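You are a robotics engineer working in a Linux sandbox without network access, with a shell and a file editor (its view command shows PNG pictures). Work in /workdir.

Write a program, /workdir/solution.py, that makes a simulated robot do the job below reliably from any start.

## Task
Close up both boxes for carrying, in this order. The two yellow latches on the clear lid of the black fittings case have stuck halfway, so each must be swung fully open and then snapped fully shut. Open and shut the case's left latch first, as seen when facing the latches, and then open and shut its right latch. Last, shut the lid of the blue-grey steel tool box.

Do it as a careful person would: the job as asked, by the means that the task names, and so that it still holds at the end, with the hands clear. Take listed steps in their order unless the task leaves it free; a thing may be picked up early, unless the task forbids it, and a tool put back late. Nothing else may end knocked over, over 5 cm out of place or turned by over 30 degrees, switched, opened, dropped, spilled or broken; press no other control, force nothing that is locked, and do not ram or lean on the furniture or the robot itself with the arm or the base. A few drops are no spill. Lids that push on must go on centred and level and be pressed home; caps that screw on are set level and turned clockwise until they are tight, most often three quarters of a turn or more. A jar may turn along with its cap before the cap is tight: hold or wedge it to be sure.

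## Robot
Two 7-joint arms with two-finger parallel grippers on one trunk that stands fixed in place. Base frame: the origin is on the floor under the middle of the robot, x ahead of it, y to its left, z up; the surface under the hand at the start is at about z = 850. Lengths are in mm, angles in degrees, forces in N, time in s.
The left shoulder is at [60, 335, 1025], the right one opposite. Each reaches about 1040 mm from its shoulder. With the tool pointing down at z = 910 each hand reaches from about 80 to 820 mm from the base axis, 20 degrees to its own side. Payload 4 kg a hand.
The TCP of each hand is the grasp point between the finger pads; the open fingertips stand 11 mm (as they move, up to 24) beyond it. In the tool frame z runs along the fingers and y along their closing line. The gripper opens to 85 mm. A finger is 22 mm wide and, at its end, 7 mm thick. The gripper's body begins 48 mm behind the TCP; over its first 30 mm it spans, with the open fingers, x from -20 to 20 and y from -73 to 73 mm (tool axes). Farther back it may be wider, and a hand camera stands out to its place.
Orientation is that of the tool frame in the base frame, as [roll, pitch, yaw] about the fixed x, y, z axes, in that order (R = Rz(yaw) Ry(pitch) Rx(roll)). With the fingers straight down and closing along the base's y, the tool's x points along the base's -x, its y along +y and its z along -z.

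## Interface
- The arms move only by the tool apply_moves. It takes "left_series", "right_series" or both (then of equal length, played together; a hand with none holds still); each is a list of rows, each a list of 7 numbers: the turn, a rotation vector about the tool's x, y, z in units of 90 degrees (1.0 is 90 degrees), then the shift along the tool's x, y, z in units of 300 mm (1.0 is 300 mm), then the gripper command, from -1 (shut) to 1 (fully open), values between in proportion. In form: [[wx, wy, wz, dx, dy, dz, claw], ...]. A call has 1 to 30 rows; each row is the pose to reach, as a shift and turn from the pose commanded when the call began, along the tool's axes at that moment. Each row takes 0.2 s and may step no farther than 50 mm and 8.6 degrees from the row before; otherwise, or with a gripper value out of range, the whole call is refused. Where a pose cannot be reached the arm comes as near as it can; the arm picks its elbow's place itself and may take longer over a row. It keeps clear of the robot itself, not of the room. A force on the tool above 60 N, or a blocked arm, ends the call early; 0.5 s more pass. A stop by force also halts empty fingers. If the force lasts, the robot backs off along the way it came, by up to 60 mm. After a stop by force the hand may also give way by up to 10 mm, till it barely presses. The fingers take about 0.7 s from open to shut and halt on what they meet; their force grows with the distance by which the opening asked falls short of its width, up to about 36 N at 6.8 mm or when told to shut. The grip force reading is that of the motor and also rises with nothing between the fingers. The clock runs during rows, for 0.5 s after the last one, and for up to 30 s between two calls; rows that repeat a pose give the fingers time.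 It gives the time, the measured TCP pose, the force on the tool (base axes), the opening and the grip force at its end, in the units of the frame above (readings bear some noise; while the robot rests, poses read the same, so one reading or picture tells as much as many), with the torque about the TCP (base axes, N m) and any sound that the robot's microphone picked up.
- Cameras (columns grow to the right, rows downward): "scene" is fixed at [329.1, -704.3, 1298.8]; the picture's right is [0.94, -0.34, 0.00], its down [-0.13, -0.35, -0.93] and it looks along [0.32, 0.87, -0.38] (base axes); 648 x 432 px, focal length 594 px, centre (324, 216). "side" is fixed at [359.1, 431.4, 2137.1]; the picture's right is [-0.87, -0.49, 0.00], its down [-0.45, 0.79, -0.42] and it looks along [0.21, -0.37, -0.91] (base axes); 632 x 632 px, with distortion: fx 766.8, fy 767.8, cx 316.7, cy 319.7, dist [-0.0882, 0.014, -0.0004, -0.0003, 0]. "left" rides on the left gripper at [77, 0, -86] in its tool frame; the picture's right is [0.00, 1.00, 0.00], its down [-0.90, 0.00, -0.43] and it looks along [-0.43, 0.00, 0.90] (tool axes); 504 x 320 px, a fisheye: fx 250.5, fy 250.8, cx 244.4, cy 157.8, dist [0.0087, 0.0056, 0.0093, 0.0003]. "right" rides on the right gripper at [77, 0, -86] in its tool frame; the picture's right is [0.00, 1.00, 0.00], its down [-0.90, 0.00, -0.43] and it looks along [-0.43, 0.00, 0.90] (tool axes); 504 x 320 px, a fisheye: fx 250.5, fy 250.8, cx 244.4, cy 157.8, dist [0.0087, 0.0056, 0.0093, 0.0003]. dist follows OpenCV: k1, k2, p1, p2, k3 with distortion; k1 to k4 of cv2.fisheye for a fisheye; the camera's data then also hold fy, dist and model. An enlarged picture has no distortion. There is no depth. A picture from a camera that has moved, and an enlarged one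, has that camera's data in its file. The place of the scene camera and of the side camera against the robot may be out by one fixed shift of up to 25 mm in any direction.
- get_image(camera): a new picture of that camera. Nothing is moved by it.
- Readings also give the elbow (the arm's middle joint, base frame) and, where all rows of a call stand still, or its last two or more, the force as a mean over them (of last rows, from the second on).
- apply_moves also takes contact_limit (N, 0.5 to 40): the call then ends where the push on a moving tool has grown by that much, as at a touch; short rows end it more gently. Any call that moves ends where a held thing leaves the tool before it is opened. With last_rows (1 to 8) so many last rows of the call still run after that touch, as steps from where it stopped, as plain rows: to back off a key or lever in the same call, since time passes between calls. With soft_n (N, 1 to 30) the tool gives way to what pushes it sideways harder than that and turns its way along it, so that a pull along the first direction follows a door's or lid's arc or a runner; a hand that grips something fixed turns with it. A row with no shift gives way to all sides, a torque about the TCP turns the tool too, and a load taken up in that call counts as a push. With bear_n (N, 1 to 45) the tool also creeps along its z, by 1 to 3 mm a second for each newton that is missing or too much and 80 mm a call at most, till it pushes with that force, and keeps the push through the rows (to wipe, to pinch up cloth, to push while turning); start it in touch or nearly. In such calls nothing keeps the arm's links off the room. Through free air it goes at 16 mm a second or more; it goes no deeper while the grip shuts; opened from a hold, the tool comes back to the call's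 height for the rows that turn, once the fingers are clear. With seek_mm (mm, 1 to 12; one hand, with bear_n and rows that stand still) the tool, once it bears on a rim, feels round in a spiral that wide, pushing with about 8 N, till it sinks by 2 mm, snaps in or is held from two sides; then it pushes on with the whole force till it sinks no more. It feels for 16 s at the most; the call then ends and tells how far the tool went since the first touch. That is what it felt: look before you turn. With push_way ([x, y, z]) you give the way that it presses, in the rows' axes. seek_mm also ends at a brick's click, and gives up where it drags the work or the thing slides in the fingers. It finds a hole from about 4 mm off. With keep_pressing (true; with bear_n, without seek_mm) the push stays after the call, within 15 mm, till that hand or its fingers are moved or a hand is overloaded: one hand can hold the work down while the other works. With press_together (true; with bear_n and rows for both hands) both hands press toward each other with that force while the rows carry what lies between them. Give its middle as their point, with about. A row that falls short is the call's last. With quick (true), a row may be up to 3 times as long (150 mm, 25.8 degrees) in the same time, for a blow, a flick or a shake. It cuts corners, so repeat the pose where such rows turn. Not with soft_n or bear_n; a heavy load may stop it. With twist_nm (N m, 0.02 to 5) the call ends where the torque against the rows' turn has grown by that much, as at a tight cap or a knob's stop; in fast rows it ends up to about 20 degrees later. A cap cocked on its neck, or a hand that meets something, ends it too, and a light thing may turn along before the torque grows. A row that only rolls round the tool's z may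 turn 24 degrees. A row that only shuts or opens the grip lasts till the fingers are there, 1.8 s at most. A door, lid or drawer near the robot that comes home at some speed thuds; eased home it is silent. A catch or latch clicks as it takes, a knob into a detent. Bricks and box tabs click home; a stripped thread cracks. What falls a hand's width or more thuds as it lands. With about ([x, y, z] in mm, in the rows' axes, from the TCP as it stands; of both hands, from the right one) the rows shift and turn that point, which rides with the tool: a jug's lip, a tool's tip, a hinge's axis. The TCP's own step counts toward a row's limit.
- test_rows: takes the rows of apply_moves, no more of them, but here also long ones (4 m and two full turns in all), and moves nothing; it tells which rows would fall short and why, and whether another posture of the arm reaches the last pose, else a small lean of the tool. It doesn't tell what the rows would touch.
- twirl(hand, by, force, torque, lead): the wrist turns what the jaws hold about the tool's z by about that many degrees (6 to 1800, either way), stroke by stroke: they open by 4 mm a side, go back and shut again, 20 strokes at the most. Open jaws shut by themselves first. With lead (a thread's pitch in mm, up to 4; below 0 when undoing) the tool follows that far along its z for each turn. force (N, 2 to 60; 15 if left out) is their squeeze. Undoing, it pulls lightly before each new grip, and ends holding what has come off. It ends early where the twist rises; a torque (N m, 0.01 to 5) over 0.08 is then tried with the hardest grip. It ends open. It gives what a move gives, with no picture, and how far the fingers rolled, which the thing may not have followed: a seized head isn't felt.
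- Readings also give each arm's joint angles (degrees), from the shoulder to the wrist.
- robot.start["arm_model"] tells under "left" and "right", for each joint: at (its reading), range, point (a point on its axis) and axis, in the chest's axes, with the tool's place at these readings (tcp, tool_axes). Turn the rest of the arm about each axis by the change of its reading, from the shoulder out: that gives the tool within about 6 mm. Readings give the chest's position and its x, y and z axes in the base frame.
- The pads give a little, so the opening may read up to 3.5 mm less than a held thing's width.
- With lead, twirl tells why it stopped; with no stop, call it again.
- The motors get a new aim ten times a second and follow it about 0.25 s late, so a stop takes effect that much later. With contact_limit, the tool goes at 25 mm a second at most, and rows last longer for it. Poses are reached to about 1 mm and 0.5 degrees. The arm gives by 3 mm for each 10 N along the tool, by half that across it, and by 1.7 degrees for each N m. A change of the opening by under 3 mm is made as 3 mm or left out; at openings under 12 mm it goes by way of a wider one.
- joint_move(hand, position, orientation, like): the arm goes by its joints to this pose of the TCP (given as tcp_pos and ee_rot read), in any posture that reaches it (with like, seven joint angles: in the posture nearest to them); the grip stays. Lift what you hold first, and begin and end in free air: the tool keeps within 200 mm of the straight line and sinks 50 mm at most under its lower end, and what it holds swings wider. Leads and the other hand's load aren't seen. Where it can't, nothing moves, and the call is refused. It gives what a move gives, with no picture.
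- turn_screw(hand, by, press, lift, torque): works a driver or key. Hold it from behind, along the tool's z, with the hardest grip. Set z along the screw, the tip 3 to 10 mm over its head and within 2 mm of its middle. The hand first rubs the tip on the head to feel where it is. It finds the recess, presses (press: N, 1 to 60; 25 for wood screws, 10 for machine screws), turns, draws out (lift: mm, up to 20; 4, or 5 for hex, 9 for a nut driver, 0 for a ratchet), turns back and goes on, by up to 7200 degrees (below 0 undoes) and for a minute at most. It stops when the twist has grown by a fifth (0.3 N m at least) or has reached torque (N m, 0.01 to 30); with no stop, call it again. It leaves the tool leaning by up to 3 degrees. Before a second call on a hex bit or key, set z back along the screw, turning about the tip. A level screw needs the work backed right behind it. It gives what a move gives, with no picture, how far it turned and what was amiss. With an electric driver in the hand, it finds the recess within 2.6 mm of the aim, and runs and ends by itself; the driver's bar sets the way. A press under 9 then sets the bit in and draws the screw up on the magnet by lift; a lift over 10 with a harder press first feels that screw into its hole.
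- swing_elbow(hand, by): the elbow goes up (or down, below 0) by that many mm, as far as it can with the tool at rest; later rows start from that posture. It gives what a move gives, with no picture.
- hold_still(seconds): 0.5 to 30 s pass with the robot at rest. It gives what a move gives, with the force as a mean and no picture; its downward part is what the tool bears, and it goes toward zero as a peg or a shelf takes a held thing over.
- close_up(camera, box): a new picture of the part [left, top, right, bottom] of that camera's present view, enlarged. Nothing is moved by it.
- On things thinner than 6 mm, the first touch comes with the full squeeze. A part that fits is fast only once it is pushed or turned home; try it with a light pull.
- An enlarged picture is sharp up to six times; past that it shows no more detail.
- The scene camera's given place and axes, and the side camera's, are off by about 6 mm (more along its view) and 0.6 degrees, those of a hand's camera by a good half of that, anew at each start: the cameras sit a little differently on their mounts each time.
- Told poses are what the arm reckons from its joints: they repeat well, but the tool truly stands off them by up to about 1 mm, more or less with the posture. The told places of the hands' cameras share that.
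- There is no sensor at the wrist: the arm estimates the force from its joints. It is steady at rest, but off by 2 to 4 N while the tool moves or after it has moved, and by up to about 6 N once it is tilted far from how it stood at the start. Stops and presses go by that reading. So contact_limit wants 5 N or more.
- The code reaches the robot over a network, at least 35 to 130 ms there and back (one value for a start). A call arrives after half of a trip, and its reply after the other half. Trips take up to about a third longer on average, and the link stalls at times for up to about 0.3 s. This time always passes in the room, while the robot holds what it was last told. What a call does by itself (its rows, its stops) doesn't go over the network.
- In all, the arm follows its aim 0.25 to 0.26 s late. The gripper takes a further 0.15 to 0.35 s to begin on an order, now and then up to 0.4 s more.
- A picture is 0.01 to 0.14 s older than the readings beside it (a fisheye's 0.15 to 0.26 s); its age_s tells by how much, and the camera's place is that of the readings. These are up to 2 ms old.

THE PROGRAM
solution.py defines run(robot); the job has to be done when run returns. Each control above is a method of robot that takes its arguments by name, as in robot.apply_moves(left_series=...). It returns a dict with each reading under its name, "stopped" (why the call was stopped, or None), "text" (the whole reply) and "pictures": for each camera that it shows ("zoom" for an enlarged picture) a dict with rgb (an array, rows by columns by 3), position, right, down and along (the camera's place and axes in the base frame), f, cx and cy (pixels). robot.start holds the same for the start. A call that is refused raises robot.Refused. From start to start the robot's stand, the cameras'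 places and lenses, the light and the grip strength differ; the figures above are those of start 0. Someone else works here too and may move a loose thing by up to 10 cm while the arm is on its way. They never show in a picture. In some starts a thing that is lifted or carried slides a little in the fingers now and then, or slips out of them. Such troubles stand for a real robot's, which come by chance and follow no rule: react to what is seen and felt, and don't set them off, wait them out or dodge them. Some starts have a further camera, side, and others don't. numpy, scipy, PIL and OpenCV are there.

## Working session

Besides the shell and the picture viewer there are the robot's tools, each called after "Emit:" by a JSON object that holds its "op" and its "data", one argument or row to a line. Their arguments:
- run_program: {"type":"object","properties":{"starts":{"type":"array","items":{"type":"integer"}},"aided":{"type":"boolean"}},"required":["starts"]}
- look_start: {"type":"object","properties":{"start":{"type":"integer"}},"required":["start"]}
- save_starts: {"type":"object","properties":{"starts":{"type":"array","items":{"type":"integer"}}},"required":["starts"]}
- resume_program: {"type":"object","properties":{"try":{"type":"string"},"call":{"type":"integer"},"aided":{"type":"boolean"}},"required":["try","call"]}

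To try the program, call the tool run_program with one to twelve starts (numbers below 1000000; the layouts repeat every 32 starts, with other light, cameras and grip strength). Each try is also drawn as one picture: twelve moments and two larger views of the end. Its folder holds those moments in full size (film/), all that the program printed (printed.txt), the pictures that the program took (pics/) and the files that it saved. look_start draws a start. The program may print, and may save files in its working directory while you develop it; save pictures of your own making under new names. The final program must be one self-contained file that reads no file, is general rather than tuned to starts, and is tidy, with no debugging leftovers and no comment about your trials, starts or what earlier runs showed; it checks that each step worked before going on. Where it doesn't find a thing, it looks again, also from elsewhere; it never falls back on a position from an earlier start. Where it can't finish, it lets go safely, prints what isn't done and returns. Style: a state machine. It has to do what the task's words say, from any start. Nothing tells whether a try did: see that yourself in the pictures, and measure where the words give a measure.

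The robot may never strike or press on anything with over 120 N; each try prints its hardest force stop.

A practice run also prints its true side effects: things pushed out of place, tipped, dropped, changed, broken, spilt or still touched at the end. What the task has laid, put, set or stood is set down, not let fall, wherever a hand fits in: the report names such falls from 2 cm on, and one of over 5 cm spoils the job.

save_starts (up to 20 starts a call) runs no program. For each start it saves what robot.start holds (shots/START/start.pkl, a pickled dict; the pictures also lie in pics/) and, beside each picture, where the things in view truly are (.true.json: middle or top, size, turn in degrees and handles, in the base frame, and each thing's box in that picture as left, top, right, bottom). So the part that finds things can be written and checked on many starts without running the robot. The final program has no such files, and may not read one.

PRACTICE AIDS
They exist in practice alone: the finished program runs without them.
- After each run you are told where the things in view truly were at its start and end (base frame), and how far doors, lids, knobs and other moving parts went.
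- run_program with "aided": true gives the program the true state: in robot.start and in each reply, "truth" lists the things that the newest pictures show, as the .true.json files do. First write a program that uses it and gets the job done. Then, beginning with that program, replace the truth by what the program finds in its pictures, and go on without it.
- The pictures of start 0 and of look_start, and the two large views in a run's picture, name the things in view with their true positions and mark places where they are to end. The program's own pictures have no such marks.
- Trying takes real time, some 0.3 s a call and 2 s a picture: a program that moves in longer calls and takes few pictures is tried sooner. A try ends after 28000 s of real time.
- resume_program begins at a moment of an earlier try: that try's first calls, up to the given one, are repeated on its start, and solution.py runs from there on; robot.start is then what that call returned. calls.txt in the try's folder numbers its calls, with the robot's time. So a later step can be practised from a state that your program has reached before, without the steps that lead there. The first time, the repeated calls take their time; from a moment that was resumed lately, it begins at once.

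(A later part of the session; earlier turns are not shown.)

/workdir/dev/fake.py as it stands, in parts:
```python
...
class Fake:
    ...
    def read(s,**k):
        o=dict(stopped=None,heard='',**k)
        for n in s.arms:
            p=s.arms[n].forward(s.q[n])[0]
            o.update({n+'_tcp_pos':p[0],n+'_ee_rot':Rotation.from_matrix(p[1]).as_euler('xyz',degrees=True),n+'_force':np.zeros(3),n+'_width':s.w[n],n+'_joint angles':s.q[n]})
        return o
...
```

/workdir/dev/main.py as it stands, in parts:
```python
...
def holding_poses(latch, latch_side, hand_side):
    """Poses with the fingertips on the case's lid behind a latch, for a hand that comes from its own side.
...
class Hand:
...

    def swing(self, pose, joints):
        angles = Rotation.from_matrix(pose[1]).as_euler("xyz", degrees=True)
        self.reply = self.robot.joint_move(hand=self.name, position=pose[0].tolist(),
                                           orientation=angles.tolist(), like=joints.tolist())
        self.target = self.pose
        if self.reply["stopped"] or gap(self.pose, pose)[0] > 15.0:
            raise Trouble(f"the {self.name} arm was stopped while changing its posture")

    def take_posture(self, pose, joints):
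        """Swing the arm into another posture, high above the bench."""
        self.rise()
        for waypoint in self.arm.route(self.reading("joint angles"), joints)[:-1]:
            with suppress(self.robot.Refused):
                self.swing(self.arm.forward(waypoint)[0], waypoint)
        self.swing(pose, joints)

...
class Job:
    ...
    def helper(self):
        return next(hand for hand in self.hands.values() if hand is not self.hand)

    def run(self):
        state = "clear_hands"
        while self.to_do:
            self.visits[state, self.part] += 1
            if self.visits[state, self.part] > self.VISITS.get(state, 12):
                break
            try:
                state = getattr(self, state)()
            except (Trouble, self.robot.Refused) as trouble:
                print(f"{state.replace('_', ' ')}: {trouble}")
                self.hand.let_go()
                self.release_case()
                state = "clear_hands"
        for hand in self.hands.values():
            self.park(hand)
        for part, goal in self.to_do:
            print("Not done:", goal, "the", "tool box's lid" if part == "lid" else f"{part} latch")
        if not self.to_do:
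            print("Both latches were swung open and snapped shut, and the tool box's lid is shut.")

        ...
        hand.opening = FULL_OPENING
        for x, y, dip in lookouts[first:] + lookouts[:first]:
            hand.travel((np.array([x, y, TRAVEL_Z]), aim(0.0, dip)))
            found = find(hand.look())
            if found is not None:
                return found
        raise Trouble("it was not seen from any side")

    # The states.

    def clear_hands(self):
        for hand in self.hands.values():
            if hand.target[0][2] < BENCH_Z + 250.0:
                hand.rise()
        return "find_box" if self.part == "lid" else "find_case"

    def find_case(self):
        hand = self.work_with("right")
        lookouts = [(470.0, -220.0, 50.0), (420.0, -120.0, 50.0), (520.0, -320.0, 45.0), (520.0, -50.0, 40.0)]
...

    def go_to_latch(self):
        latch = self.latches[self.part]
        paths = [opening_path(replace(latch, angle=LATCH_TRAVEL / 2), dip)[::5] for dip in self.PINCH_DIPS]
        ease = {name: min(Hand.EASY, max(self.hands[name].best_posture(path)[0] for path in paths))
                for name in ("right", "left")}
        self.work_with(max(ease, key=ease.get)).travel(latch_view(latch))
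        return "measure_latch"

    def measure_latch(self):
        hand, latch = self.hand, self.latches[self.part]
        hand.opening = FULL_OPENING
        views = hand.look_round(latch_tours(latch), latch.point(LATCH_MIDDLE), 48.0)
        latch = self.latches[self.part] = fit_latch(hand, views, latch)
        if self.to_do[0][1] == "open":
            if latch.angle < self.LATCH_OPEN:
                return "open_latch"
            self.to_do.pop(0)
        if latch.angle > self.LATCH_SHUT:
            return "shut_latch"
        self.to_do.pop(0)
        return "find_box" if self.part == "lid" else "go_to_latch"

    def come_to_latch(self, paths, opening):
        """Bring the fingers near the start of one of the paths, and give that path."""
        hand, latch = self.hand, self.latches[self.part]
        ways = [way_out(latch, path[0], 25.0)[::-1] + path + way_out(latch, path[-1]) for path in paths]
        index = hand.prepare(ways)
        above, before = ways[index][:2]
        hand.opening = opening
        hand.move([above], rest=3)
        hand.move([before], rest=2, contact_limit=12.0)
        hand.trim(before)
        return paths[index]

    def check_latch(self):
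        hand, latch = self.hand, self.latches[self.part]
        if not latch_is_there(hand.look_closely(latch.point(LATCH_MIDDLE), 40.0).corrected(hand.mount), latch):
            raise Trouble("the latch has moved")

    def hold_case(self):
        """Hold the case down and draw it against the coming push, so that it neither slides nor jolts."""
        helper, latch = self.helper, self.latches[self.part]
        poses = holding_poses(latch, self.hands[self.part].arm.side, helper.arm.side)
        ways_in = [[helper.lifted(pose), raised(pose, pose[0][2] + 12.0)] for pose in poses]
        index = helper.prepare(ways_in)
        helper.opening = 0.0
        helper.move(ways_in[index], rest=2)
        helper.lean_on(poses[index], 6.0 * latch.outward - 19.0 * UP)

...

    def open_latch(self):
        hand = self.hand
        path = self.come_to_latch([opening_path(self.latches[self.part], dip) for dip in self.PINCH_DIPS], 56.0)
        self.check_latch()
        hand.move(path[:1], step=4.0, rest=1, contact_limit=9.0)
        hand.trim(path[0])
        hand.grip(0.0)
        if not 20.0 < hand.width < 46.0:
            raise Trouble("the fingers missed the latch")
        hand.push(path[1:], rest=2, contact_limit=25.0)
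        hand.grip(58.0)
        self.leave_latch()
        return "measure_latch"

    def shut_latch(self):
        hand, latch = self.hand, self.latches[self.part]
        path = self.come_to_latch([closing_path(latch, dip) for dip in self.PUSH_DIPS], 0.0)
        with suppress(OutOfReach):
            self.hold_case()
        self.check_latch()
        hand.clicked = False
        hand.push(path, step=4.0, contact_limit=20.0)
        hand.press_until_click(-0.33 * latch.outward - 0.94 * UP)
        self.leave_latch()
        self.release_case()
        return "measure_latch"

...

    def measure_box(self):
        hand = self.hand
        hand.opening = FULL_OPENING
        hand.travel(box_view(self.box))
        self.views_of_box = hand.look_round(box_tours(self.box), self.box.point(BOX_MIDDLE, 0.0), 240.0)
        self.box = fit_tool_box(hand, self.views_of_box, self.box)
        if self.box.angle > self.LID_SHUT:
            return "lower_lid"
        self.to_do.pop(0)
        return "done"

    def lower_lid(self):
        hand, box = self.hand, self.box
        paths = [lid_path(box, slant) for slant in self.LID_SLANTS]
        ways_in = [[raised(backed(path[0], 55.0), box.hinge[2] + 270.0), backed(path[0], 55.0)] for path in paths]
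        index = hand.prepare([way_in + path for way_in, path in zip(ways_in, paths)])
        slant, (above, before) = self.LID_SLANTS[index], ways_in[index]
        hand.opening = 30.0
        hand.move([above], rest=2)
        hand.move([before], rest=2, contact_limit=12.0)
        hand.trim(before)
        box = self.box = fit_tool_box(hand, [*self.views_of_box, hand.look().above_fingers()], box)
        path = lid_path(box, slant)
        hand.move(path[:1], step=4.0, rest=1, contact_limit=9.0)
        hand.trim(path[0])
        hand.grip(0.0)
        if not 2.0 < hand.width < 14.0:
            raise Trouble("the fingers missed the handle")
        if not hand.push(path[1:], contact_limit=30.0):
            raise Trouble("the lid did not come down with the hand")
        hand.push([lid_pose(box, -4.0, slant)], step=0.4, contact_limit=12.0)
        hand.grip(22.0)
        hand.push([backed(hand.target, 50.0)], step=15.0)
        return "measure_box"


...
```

```bash
cd /workdir; python3 - <<'EOF'
s=open('dev/main.py').read()
def sub(a,b):
    global s
    assert s.count(a)==1,(s.count(a),a)
    s=s.replace(a,b)
sub('''            except (Trouble, self.robot.Refused) as trouble:
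                print(f"{state''','''            except (Trouble, self.robot.Refused, np.linalg.LinAlgError) as trouble:
                print(f"{state''')
sub('''holding_poses(latch, self.hands[self.part].arm.side, helper.arm.side)''','''holding_poses(latch, 1.0 if self.part == "left" else -1.0, helper.arm.side)''')
# helpers first, then the states
a=s.index("    def come_to_latch(self"); b=s.index("    def open_latch(self):")
helpers=s[a:b]; s=s[:a]+s[b:]
sub("    # The states.\n\n",helpers+"    # The states. After any trouble the machine begins again at clear_hands, with what is left to do.\n\n")
sub('''    def go_to_latch(self):
''','''    def go_to_latch(self):
        """Bring the hand that reaches the latch more easily in front of it."""
''')
sub('''    def measure_latch(self):
''','''    def measure_latch(self):
        """See how the latch stands. Only this ticks off its steps."""
''')
sub('''    def open_latch(self):
''','''    def open_latch(self):
        """Pinch the latch by its sides and swing it up to its stop."""
''')
sub('''    def shut_latch(self):
''','''    def shut_latch(self):
        """Sweep the latch down with the fingertips, then press on its lip until it snaps."""
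''')
sub('''    def measure_box(self):
''','''    def measure_box(self):
        """See how the lid stands. Only this ticks off its step."""
''')
sub('''    def lower_lid(self):
''','''    def lower_lid(self):
        """Take the lid by its handle, bring it down, and ease it home before letting go."""
''')
sub('''    def check_latch(self):
''','''    def check_latch(self):
        """A last look before touching the latch."""
''')
sub('''    def swing(self, pose, joints):
''','''    def move_joints(self, pose, joints):
''')
sub("self.swing(self.arm.forward","self.move_joints(self.arm.forward")
sub("        self.swing(pose, joints)","        self.move_joints(pose, joints)")
open('dev/main.py','w').write(s)
EOF
awk 'length>120' dev/main.py; OMP_NUM_THREADS=1 python3 dev/fake.py all 2 | cut -c1-200; cp dev/main.py solution.py; md5sum solution.py
```

```text
 0 (650, 2) (0, 0) (0, 0) t 247 jm r:findl:3 r:measl:3 r:shutl:3 r:measr:5 l:lowel:4 views 444444343/21112220 arms=22(shut) arms_jm=191(shut) case=41(shut) ease=5(meas) lid=29(lowe) lid_jm=82(lowe) z_
 1 (650, -48) (0, 0) (0, 0) t 232 jm r:findl:4 r:measl:3 l:lowel:4 views 444444343/10001000 arms=22(shut) arms_jm=308(meas) case=29(shut) ease=8(meas) lid=29(lowe) lid_jm=74(lowe) z_jm=1187(lowe)
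d4b21281b7893b65b707915e00e0b8fd  solution.py
```

Emit:
{"op": "run_program", "data": {
  "starts": [100,101,102,103,104,105]
}}

```text
start 100: the program ran to its end; ended at 367 s after 169 calls; force stops 0; side effects: none; picture: runs/024_start100/film.png
truly, at the start (base frame, mm): left case latch middle [588.0, -46.0, 919.0], turned to 40.0 degrees (shut 0.0, open 80.0); right case latch middle [586.0, -349.0, 919.0], turned to 40.0 degrees (shut 0.0, open 80.0); tool box lid middle [724.0, 310.0, 1018.0], turned to 105.0 degrees (shut 0.0, open 105.0); 22x15x22 mm reducing tee middle [639.0, -68.0, 893.0], turned -128.0 degrees; 22x18x22 mm reducing tee middle [658.0, 0.0, 889.0], turned -169.0 degrees; cardboard strip middle [574.0, -92.0, 851.0], turned -77.0 degrees; 22 mm equal tee middle [647.0, -37.0, 871.0], turned -88.0 degrees
truly, at the end (base frame, mm): left case latch middle [594.0, -47.0, 913.0], turned to -0.0 degrees (shut 0.0, open 80.0); right case latch middle [593.0, -348.0, 913.0], turned to -0.0 degrees (shut 0.0, open 80.0); tool box lid middle [728.0, 177.0, 918.0], turned to -0.0 degrees (shut 0.0, open 105.0); stop end middle [563.0, 421.0, 873.0], turned -10.0 degrees; stop end middle [566.0, 383.0, 873.0], turned 30.0 degrees; crimp button middle [706.0, 460.0, 926.0], slid to -0.0 (shut 0.0, open 3.0); 22 mm equal cross middle [653.0, -388.0, 889.0], turned -74.0 degrees; pipe stub middle [565.0, 590.0, 913.0], turned -135.0 degrees; stop end middle [566.0, 459.0, 873.0], turned -50.0 degrees; stop end middle [563.0, 497.0, 873.0], turned -90.0 degrees; stop end tray middle [565.0, 440.0, 858.0], turned -88.0 degrees; 22x18 mm reducing cross middle [657.0, -309.0, 890.0], turned -125.0 degrees; pipe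 stub middle [565.0, 630.0, 913.0], turned -120.0 degrees; 22x18 mm reducing cross middle [659.0, -390.0, 865.0], turned -43.0 degrees; right crimper jaw middle [760.0, 492.0, 938.0], slid to 0.0 (shut 0.0, open 15.0); 22x18 mm reducing cross middle [654.0, -318.0, 867.0], turned -52.0 degrees
truly, parts that move: left case latch turns from 0 (shut) to 80 (open) degrees: 40 at the start, -0 to 80 on the way, -0 at the end; right case latch turns from 0 (shut) to 80 (open) degrees: 40 at the start, -0 to 80 on the way, -0 at the end; tool box lid turns from 0 (shut) to 105 (open) degrees: 105 at the start, -0 to 105 on the way, -0 at the end; crimp button slides from 0 (shut) to 3 (open) mm: -0 at the start, -0 to -0 on the way, -0 at the end; crimper power switch turns from 0 (shut) to 60 (open) degrees: 0 at the start, 0 to 0 on the way, 0 at the end; left crimper jaw slides from 0 (shut) to 15 (open) mm: 0 at the start, 0 to 0 on the way, 0 at the end; case lid turns from 0 (shut) to 186 (open) degrees: -0 at the start, -0 to -0 on the way, -0 at the end; right crimper jaw slides from 0 (shut) to 15 (open) mm: 0 at the start, 0 to 0 on the way, 0 at the end
Both latches were swung open and snapped shut, and the tool box's lid is shut.

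start 101: the program ran to its end; ended at 348 s after 164 calls; force stops 0; side effects: none; picture: runs/024_start101/film.png
truly, at the start (base frame, mm): left case latch middle [638.0, 4.0, 919.0], turned to 40.0 degrees (shut 0.0, open 80.0); right case latch middle [636.0, -299.0, 919.0], turned to 40.0 degrees (shut 0.0, open 80.0); tool box lid middle [774.0, 360.0, 1018.0], turned to 105.0 degrees (shut 0.0, open 105.0); cardboard strip middle [624.0, -42.0, 851.0], turned -77.0 degrees; 22x18 mm reducing cross middle [707.0, -259.0, 891.0], turned -126.0 degrees; 22x15x22 mm reducing tee middle [717.0, -85.0, 884.0], turned -69.0 degrees; 22x15x22 mm reducing tee middle [689.0, -18.0, 893.0], turned -128.0 degrees; 18x22x22 mm reducing tee middle [719.0, -198.0, 865.0], turned -103.0 degrees; 22x18 mm reducing cross middle [703.0, -269.0, 868.0], turned -52.0 degrees; 22 mm equal cross middle [703.0, -338.0, 889.0], turned -73.0 degrees; 15x18x22 mm reducing tee middle [697.0, -41.0, 866.0], turned 96.0 degrees; 15x22x15 mm reducing tee middle [721.0, -94.0, 864.0], turned -93.0 degrees; 22 mm equal tee middle [697.0, 13.0, 871.0], turned -88.0 degrees; 22x18 mm reducing cross middle [709.0, -340.0, 865.0], turned -43.0 degrees; 22 mm straight coupling middle [764.0, -220.0, 885.0], turned -90.0 degrees; 22x15x18 mm reducing tee middle [731.0, -12.0, 878.0], turned -90.0 degrees
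truly, at the end (base frame, mm): left case latch middle [644.0, 3.0, 913.0], turned to -0.0 degrees (shut 0.0, open 80.0); right case latch middle [642.0, -298.0, 913.0], turned to -0.0 degrees (shut 0.0, open 80.0); tool box lid middle [778.0, 227.0, 918.0], turned to -0.0 degrees (shut 0.0, open 105.0); stop end middle [616.0, 433.0, 873.0], turned 30.0 degrees; stop end middle [613.0, 471.0, 873.0], turned -10.0 degrees; stop end middle [616.0, 509.0, 873.0], turned -50.0 degrees; 22 mm equal cross middle [703.0, -338.0, 889.0], turned -74.0 degrees; stop end tray middle [615.0, 490.0, 858.0], turned -88.0 degrees; stop end middle [613.0, 547.0, 873.0], turned -90.0 degrees; crimp button middle [756.0, 510.0, 926.0], slid to -0.0 (shut 0.0, open 3.0); pipe stub middle [615.0, 640.0, 913.0], turned -135.0 degrees; 22x18 mm reducing cross middle [707.0, -258.0, 890.0], turned -125.0 degrees; 22x18 mm reducing cross middle [709.0, -339.0, 865.0], turned -43.0 degrees; 22x18 mm reducing cross middle [703.0, -268.0, 867.0], turned -52.0 degrees; pipe stub middle [615.0, 680.0, 913.0], turned -120.0 degrees
truly, parts that move: left case latch turns from 0 (shut) to 80 (open) degrees: 40 at the start, -0 to 80 on the way, -0 at the end; right case latch turns from 0 (shut) to 80 (open) degrees: 40 at the start, -0 to 80 on the way, -0 at the end; tool box lid turns from 0 (shut) to 105 (open) degrees: 105 at the start, -0 to 105 on the way, -0 at the end; crimp button slides from 0 (shut) to 3 (open) mm: -0 at the start, -0 to -0 on the way, -0 at the end; case lid turns from 0 (shut) to 186 (open) degrees: -0 at the start, -0 to -0 on the way, -0 at the end; right crimper jaw slides from 0 (shut) to 15 (open) mm: 0 at the start, 0 to 0 on the way, 0 at the end; crimper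 power switch turns from 0 (shut) to 60 (open) degrees: 0 at the start, 0 to 0 on the way, 0 at the end; left crimper jaw slides from 0 (shut) to 15 (open) mm: 0 at the start, 0 to 0 on the way, 0 at the end
Both latches were swung open and snapped shut, and the tool box's lid is shut.

start 102: the program ran to its end; ended at 364 s after 170 calls; force stops 0; side effects: none; picture: runs/024_start102/film.png
truly, at the start (base frame, mm): left case latch middle [638.0, -46.0, 919.0], turned to 40.0 degrees (shut 0.0, open 80.0); right case latch middle [636.0, -350.0, 919.0], turned to 40.0 degrees (shut 0.0, open 80.0); tool box lid middle [774.0, 310.0, 1018.0], turned to 105.0 degrees (shut 0.0, open 105.0)
truly, at the end (base frame, mm): left case latch middle [645.0, -47.0, 913.0], turned to -0.0 degrees (shut 0.0, open 80.0); right case latch middle [643.0, -348.0, 913.0], turned to -0.0 degrees (shut 0.0, open 80.0); tool box lid middle [778.0, 176.0, 918.0], turned to -0.0 degrees (shut 0.0, open 105.0); stop end middle [613.0, 421.0, 873.0], turned -10.0 degrees; stop end middle [616.0, 383.0, 873.0], turned 30.0 degrees; pipe stub middle [615.0, 590.0, 913.0], turned -135.0 degrees; stop end middle [616.0, 459.0, 873.0], turned -50.0 degrees; stop end middle [613.0, 497.0, 873.0], turned -90.0 degrees; stop end tray middle [615.0, 440.0, 858.0], turned -88.0 degrees; 22 mm equal cross middle [703.0, -388.0, 889.0], turned -74.0 degrees; crimp button middle [756.0, 460.0, 926.0], slid to -0.0 (shut 0.0, open 3.0); 22x18 mm reducing cross middle [707.0, -309.0, 890.0], turned -125.0 degrees; pipe stub middle [615.0, 630.0, 913.0], turned -120.0 degrees; 22x18 mm reducing cross middle [709.0, -390.0, 865.0], turned -43.0 degrees; 22x18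 mm reducing cross middle [704.0, -319.0, 867.0], turned -52.0 degrees; pipe stub middle [615.0, 670.0, 913.0], turned -105.0 degrees
truly, parts that move: left case latch turns from 0 (shut) to 80 (open) degrees: 40 at the start, -0 to 79.9 on the way, -0 at the end; right case latch turns from 0 (shut) to 80 (open) degrees: 40 at the start, -0 to 80 on the way, -0 at the end; tool box lid turns from 0 (shut) to 105 (open) degrees: 105 at the start, -0 to 105 on the way, -0 at the end; crimp button slides from 0 (shut) to 3 (open) mm: -0 at the start, -0 to -0 on the way, -0 at the end; right crimper jaw slides from 0 (shut) to 15 (open) mm: 0 at the start, 0 to 0 on the way, 0 at the end; case lid turns from 0 (shut) to 186 (open) degrees: -0 at the start, -0 to -0 on the way, -0 at the end; crimper power switch turns from 0 (shut) to 60 (open) degrees: 0 at the start, 0 to 0 on the way, 0 at the end; left crimper jaw slides from 0 (shut) to 15 (open) mm: 0 at the start, 0 to 0 on the way, 0 at the end
Both latches were swung open and snapped shut, and the tool box's lid is shut.

start 103: the program ran to its end; ended at 415 s after 183 calls; force stops 0; side effects: none; picture: runs/024_start103/film.png
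truly, at the start (base frame, mm): left case latch middle [538.0, -46.0, 919.0], turned to 40.0 degrees (shut 0.0, open 80.0); right case latch middle [536.0, -350.0, 919.0], turned to 40.0 degrees (shut 0.0, open 80.0); tool box lid middle [674.0, 310.0, 1018.0], turned to 105.0 degrees (shut 0.0, open 105.0); 22x18 mm reducing cross middle [607.0, -309.0, 891.0], turned -126.0 degrees; cardboard strip middle [524.0, -92.0, 851.0], turned -77.0 degrees; 22x15x22 mm reducing tee middle [617.0, -136.0, 884.0], turned -69.0 degrees; 22x15x22 mm reducing tee middle [589.0, -68.0, 893.0], turned -128.0 degrees; 18x22x22 mm reducing tee middle [619.0, -248.0, 865.0], turned -103.0 degrees; 22x18 mm reducing cross middle [603.0, -319.0, 868.0], turned -52.0 degrees; 15x22x15 mm reducing tee middle [621.0, -144.0, 864.0], turned -93.0 degrees; 15x18x22 mm reducing tee middle [597.0, -91.0, 866.0], turned 96.0 degrees; 22 mm equal cross middle [603.0, -389.0, 889.0], turned -73.0 degrees; 22 mm straight coupling middle [664.0, -270.0, 885.0], turned -90.0 degrees; 22 mm equal tee middle [597.0, -37.0, 871.0], turned -88.0 degrees; 22x15 mm reducing elbow middle [675.0, -191.0, 885.0], turned 1.0 degrees; 22x15x18 mm reducing tee middle [631.0, -62.0, 878.0], turned -90.0 degrees
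truly, at the end (base frame, mm): left case latch middle [544.0, -48.0, 913.0], turned to -0.0 degrees (shut 0.0, open 80.0); right case latch middle [543.0, -349.0, 913.0], turned to -0.0 degrees (shut 0.0, open 80.0); tool box lid middle [677.0, 177.0, 918.0], turned to -0.0 degrees (shut 0.0, open 105.0); crimp button middle [656.0, 460.0, 926.0], slid to -0.0 (shut 0.0, open 3.0); 22 mm equal cross middle [603.0, -389.0, 889.0], turned -74.0 degrees; stop end middle [516.0, 383.0, 873.0], turned 30.0 degrees; stop end middle [513.0, 421.0, 873.0], turned -10.0 degrees; 22x18 mm reducing cross middle [607.0, -309.0, 890.0], turned -125.0 degrees; pipe stub middle [515.0, 590.0, 913.0], turned -135.0 degrees; stop end middle [516.0, 459.0, 873.0], turned -50.0 degrees; right crimper jaw middle [710.0, 492.0, 938.0], slid to 0.0 (shut 0.0, open 15.0); stop end middle [513.0, 497.0, 873.0], turned -90.0 degrees; stop end tray middle [515.0, 440.0, 858.0], turned -88.0 degrees; 22x18 mm reducing cross middle [609.0, -390.0, 865.0], turned -43.0 degrees; 22x18 mm reducing cross middle [603.0, -319.0, 867.0], turned -52.0 degrees; pipe stub middle [515.0, 630.0, 913.0], turned -120.0 degrees
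truly, parts that move: left case latch turns from 0 (shut) to 80 (open) degrees: 40 at the start, -0 to 80 on the way, -0 at the end; right case latch turns from 0 (shut) to 80 (open) degrees: 40 at the start, -0 to 80 on the way, -0 at the end; tool box lid turns from 0 (shut) to 105 (open) degrees: 105 at the start, -0 to 105 on the way, -0 at the end; crimp button slides from 0 (shut) to 3 (open) mm: -0 at the start, -0 to -0 on the way, -0 at the end; right crimper jaw slides from 0 (shut) to 15 (open) mm: 0 at the start, 0 to 0 on the way, 0 at the end; crimper power switch turns from 0 (shut) to 60 (open) degrees: 0 at the start, 0 to 0 on the way, 0 at the end; left crimper jaw slides from 0 (shut) to 15 (open) mm: 0 at the start, 0 to 0 on the way, 0 at the end; case lid turns from 0 (shut) to 186 (open) degrees: -0 at the start, -0 to -0 on the way, -0 at the end
Both latches were swung open and snapped shut, and the tool box's lid is shut.

start 104: the program ran to its end; ended at 392 s after 178 calls; force stops 0; side effects: none; picture: runs/024_start104/film.png
truly, at the start (base frame, mm): left case latch middle [588.0, -96.0, 919.0], turned to 40.0 degrees (shut 0.0, open 80.0); right case latch middle [586.0, -400.0, 919.0], turned to 40.0 degrees (shut 0.0, open 80.0); tool box lid middle [724.0, 260.0, 1018.0], turned to 105.0 degrees (shut 0.0, open 105.0); 22x18x22 mm reducing tee middle [658.0, -50.0, 889.0], turned -169.0 degrees; 18 mm straight coupling middle [639.0, -38.0, 863.0], turned -161.0 degrees; pliers middle [686.0, 107.0, 862.0], turned 2.0 degrees; marker pen middle [680.0, 59.0, 863.0], turned 2.0 degrees; 22x15x22 mm reducing tee middle [639.0, -118.0, 893.0], turned -128.0 degrees; 22 mm equal tee middle [647.0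, -87.0, 871.0], turned -88.0 degrees; cardboard strip middle [574.0, -142.0, 851.0], turned -77.0 degrees; 22x15x18 mm reducing tee middle [681.0, -112.0, 878.0], turned -90.0 degrees; stop end middle [566.0, 333.0, 873.0], turned 30.0 degrees; steel tool box middle [730.0, 129.0, 883.0], turned -88.0 degrees; 18 mm equal elbow middle [731.0, -40.0, 881.0], turned -1.0 degrees; 15x18x22 mm reducing tee middle [647.0, -141.0, 866.0], turned 96.0 degrees; adjustable spanner middle [710.0, 184.0, 862.0], turned 1.0 degrees
truly, at the end (base frame, mm): left case latch middle [593.0, -98.0, 913.0], turned to -0.0 degrees (shut 0.0, open 80.0); right case latch middle [593.0, -399.0, 913.0], turned to -0.0 degrees (shut 0.0, open 80.0); tool box lid middle [727.0, 127.0, 918.0], turned to -0.0 degrees (shut 0.0, open 105.0); pipe stub middle [565.0, 540.0, 913.0], turned -135.0 degrees; crimp button middle [706.0, 410.0, 926.0], slid to -0.0 (shut 0.0, open 3.0); pipe stub middle [565.0, 580.0, 913.0], turned -120.0 degrees; stop end middle [566.0, 409.0, 873.0], turned -50.0 degrees; stop end middle [563.0, 371.0, 873.0], turned -10.0 degrees; stop end middle [563.0, 447.0, 873.0], turned -90.0 degrees; 22x18 mm reducing cross middle [657.0, -360.0, 890.0], turned -125.0 degrees; 22 mm equal cross middle [653.0, -439.0, 889.0], turned -74.0 degrees; stop end middle [566.0, 333.0, 873.0], turned 30.0 degrees; stop end tray middle [565.0, 390.0, 858.0], turned -88.0 degrees; pipe stub middle [565.0, 620.0, 913.0], turned -105.0 degrees; right crimper jaw middle [760.0, 442.0, 938.0], slid to 0.0 (shut 0.0, open 15.0); 22x18 mm reducing cross middle [653.0, -369.0, 867.0], turned -52.0 degrees
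truly, parts that move: left case latch turns from 0 (shut) to 80 (open) degrees: 40 at the start, -0 to 80 on the way, -0 at the end; right case latch turns from 0 (shut) to 80 (open) degrees: 40 at the start, -0 to 80 on the way, -0 at the end; tool box lid turns from 0 (shut) to 105 (open) degrees: 105 at the start, -0 to 105 on the way, -0 at the end; crimp button slides from 0 (shut) to 3 (open) mm: -0 at the start, -0 to -0 on the way, -0 at the end; right crimper jaw slides from 0 (shut) to 15 (open) mm: 0 at the start, 0 to 0 on the way, 0 at the end; crimper power switch turns from 0 (shut) to 60 (open) degrees: 0 at the start, 0 to 0 on the way, 0 at the end; left crimper jaw slides from 0 (shut) to 15 (open) mm: 0 at the start, 0 to 0 on the way, 0 at the end; case lid turns from 0 (shut) to 186 (open) degrees: -0 at the start, -0 to -0 on the way, -0 at the end
Both latches were swung open and snapped shut, and the tool box's lid is shut.

start 105: the program ran to its end; ended at 362 s after 168 calls; force stops 0; side effects: none; picture: runs/024_start105/film.png
truly, at the start (base frame, mm): left case latch middle [588.0, -46.0, 919.0], turned to 40.0 degrees (shut 0.0, open 80.0); right case latch middle [586.0, -350.0, 919.0], turned to 40.0 degrees (shut 0.0, open 80.0); tool box lid middle [724.0, 310.0, 1018.0], turned to 105.0 degrees (shut 0.0, open 105.0); 22x18 mm reducing cross middle [657.0, -309.0, 891.0], turned -126.0 degrees; cardboard strip middle [574.0, -92.0, 851.0], turned -77.0 degrees; 18x22x22 mm reducing tee middle [669.0, -248.0, 865.0], turned -103.0 degrees; 22x15x22 mm reducing tee middle [667.0, -136.0, 884.0], turned -69.0 degrees; 22x18 mm reducing cross middle [653.0, -319.0, 868.0], turned -52.0 degrees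; 22x15x22 mm reducing tee middle [639.0, -68.0, 893.0], turned -128.0 degrees; 22 mm equal cross middle [653.0, -389.0, 889.0], turned -73.0 degrees; 15x18x22 mm reducing tee middle [647.0, -91.0, 866.0], turned 96.0 degrees; 15x22x15 mm reducing tee middle [671.0, -144.0, 864.0], turned -93.0 degrees; 22x18 mm reducing cross middle [659.0, -390.0, 865.0], turned -43.0 degrees; 22 mm straight coupling middle [714.0, -270.0, 885.0], turned -90.0 degrees; 22x18x22 mm reducing tee middle [658.0, 0.0, 889.0], turned -169.0 degrees; 22 mm equal tee middle [647.0, -37.0, 871.0], turned -88.0 degrees
truly, at the end (base frame, mm): left case latch middle [595.0, -47.0, 913.0], turned to -0.0 degrees (shut 0.0, open 80.0); right case latch middle [593.0, -348.0, 913.0], turned to -0.0 degrees (shut 0.0, open 80.0); tool box lid middle [728.0, 177.0, 918.0], turned to -0.0 degrees (shut 0.0, open 105.0); stop end middle [563.0, 421.0, 873.0], turned -10.0 degrees; stop end middle [566.0, 383.0, 873.0], turned 30.0 degrees; crimp button middle [706.0, 460.0, 926.0], slid to -0.0 (shut 0.0, open 3.0); 22 mm equal cross middle [653.0, -388.0, 889.0], turned -74.0 degrees; pipe stub middle [565.0, 590.0, 913.0], turned -135.0 degrees; stop end middle [566.0, 459.0, 873.0], turned -50.0 degrees; stop end middle [563.0, 497.0, 873.0], turned -90.0 degrees; 22x18 mm reducing cross middle [657.0, -309.0, 890.0], turned -125.0 degrees; stop end tray middle [565.0, 440.0, 858.0], turned -88.0 degrees; pipe stub middle [565.0, 630.0, 913.0], turned -120.0 degrees; 22x18 mm reducing cross middle [659.0, -390.0, 865.0], turned -43.0 degrees; right crimper jaw middle [760.0, 492.0, 938.0], slid to 0.0 (shut 0.0, open 15.0); 22x18 mm reducing cross middle [654.0, -318.0, 867.0], turned -52.0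 degrees
truly, parts that move: left case latch turns from 0 (shut) to 80 (open) degrees: 40 at the start, -0 to 80 on the way, -0 at the end; right case latch turns from 0 (shut) to 80 (open) degrees: 40 at the start, -0 to 80 on the way, -0 at the end; tool box lid turns from 0 (shut) to 105 (open) degrees: 105 at the start, -0 to 105 on the way, -0 at the end; crimp button slides from 0 (shut) to 3 (open) mm: -0 at the start, -0 to -0 on the way, -0 at the end; right crimper jaw slides from 0 (shut) to 15 (open) mm: 0 at the start, 0 to 0 on the way, 0 at the end; crimper power switch turns from 0 (shut) to 60 (open) degrees: 0 at the start, 0 to 0 on the way, 0 at the end; case lid turns from 0 (shut) to 186 (open) degrees: -0 at the start, -0 to -0 on the way, -0 at the end; left crimper jaw slides from 0 (shut) to 15 (open) mm: 0 at the start, 0 to 0 on the way, 0 at the end
Both latches were swung open and snapped shut, and the tool box's lid is shut.
```

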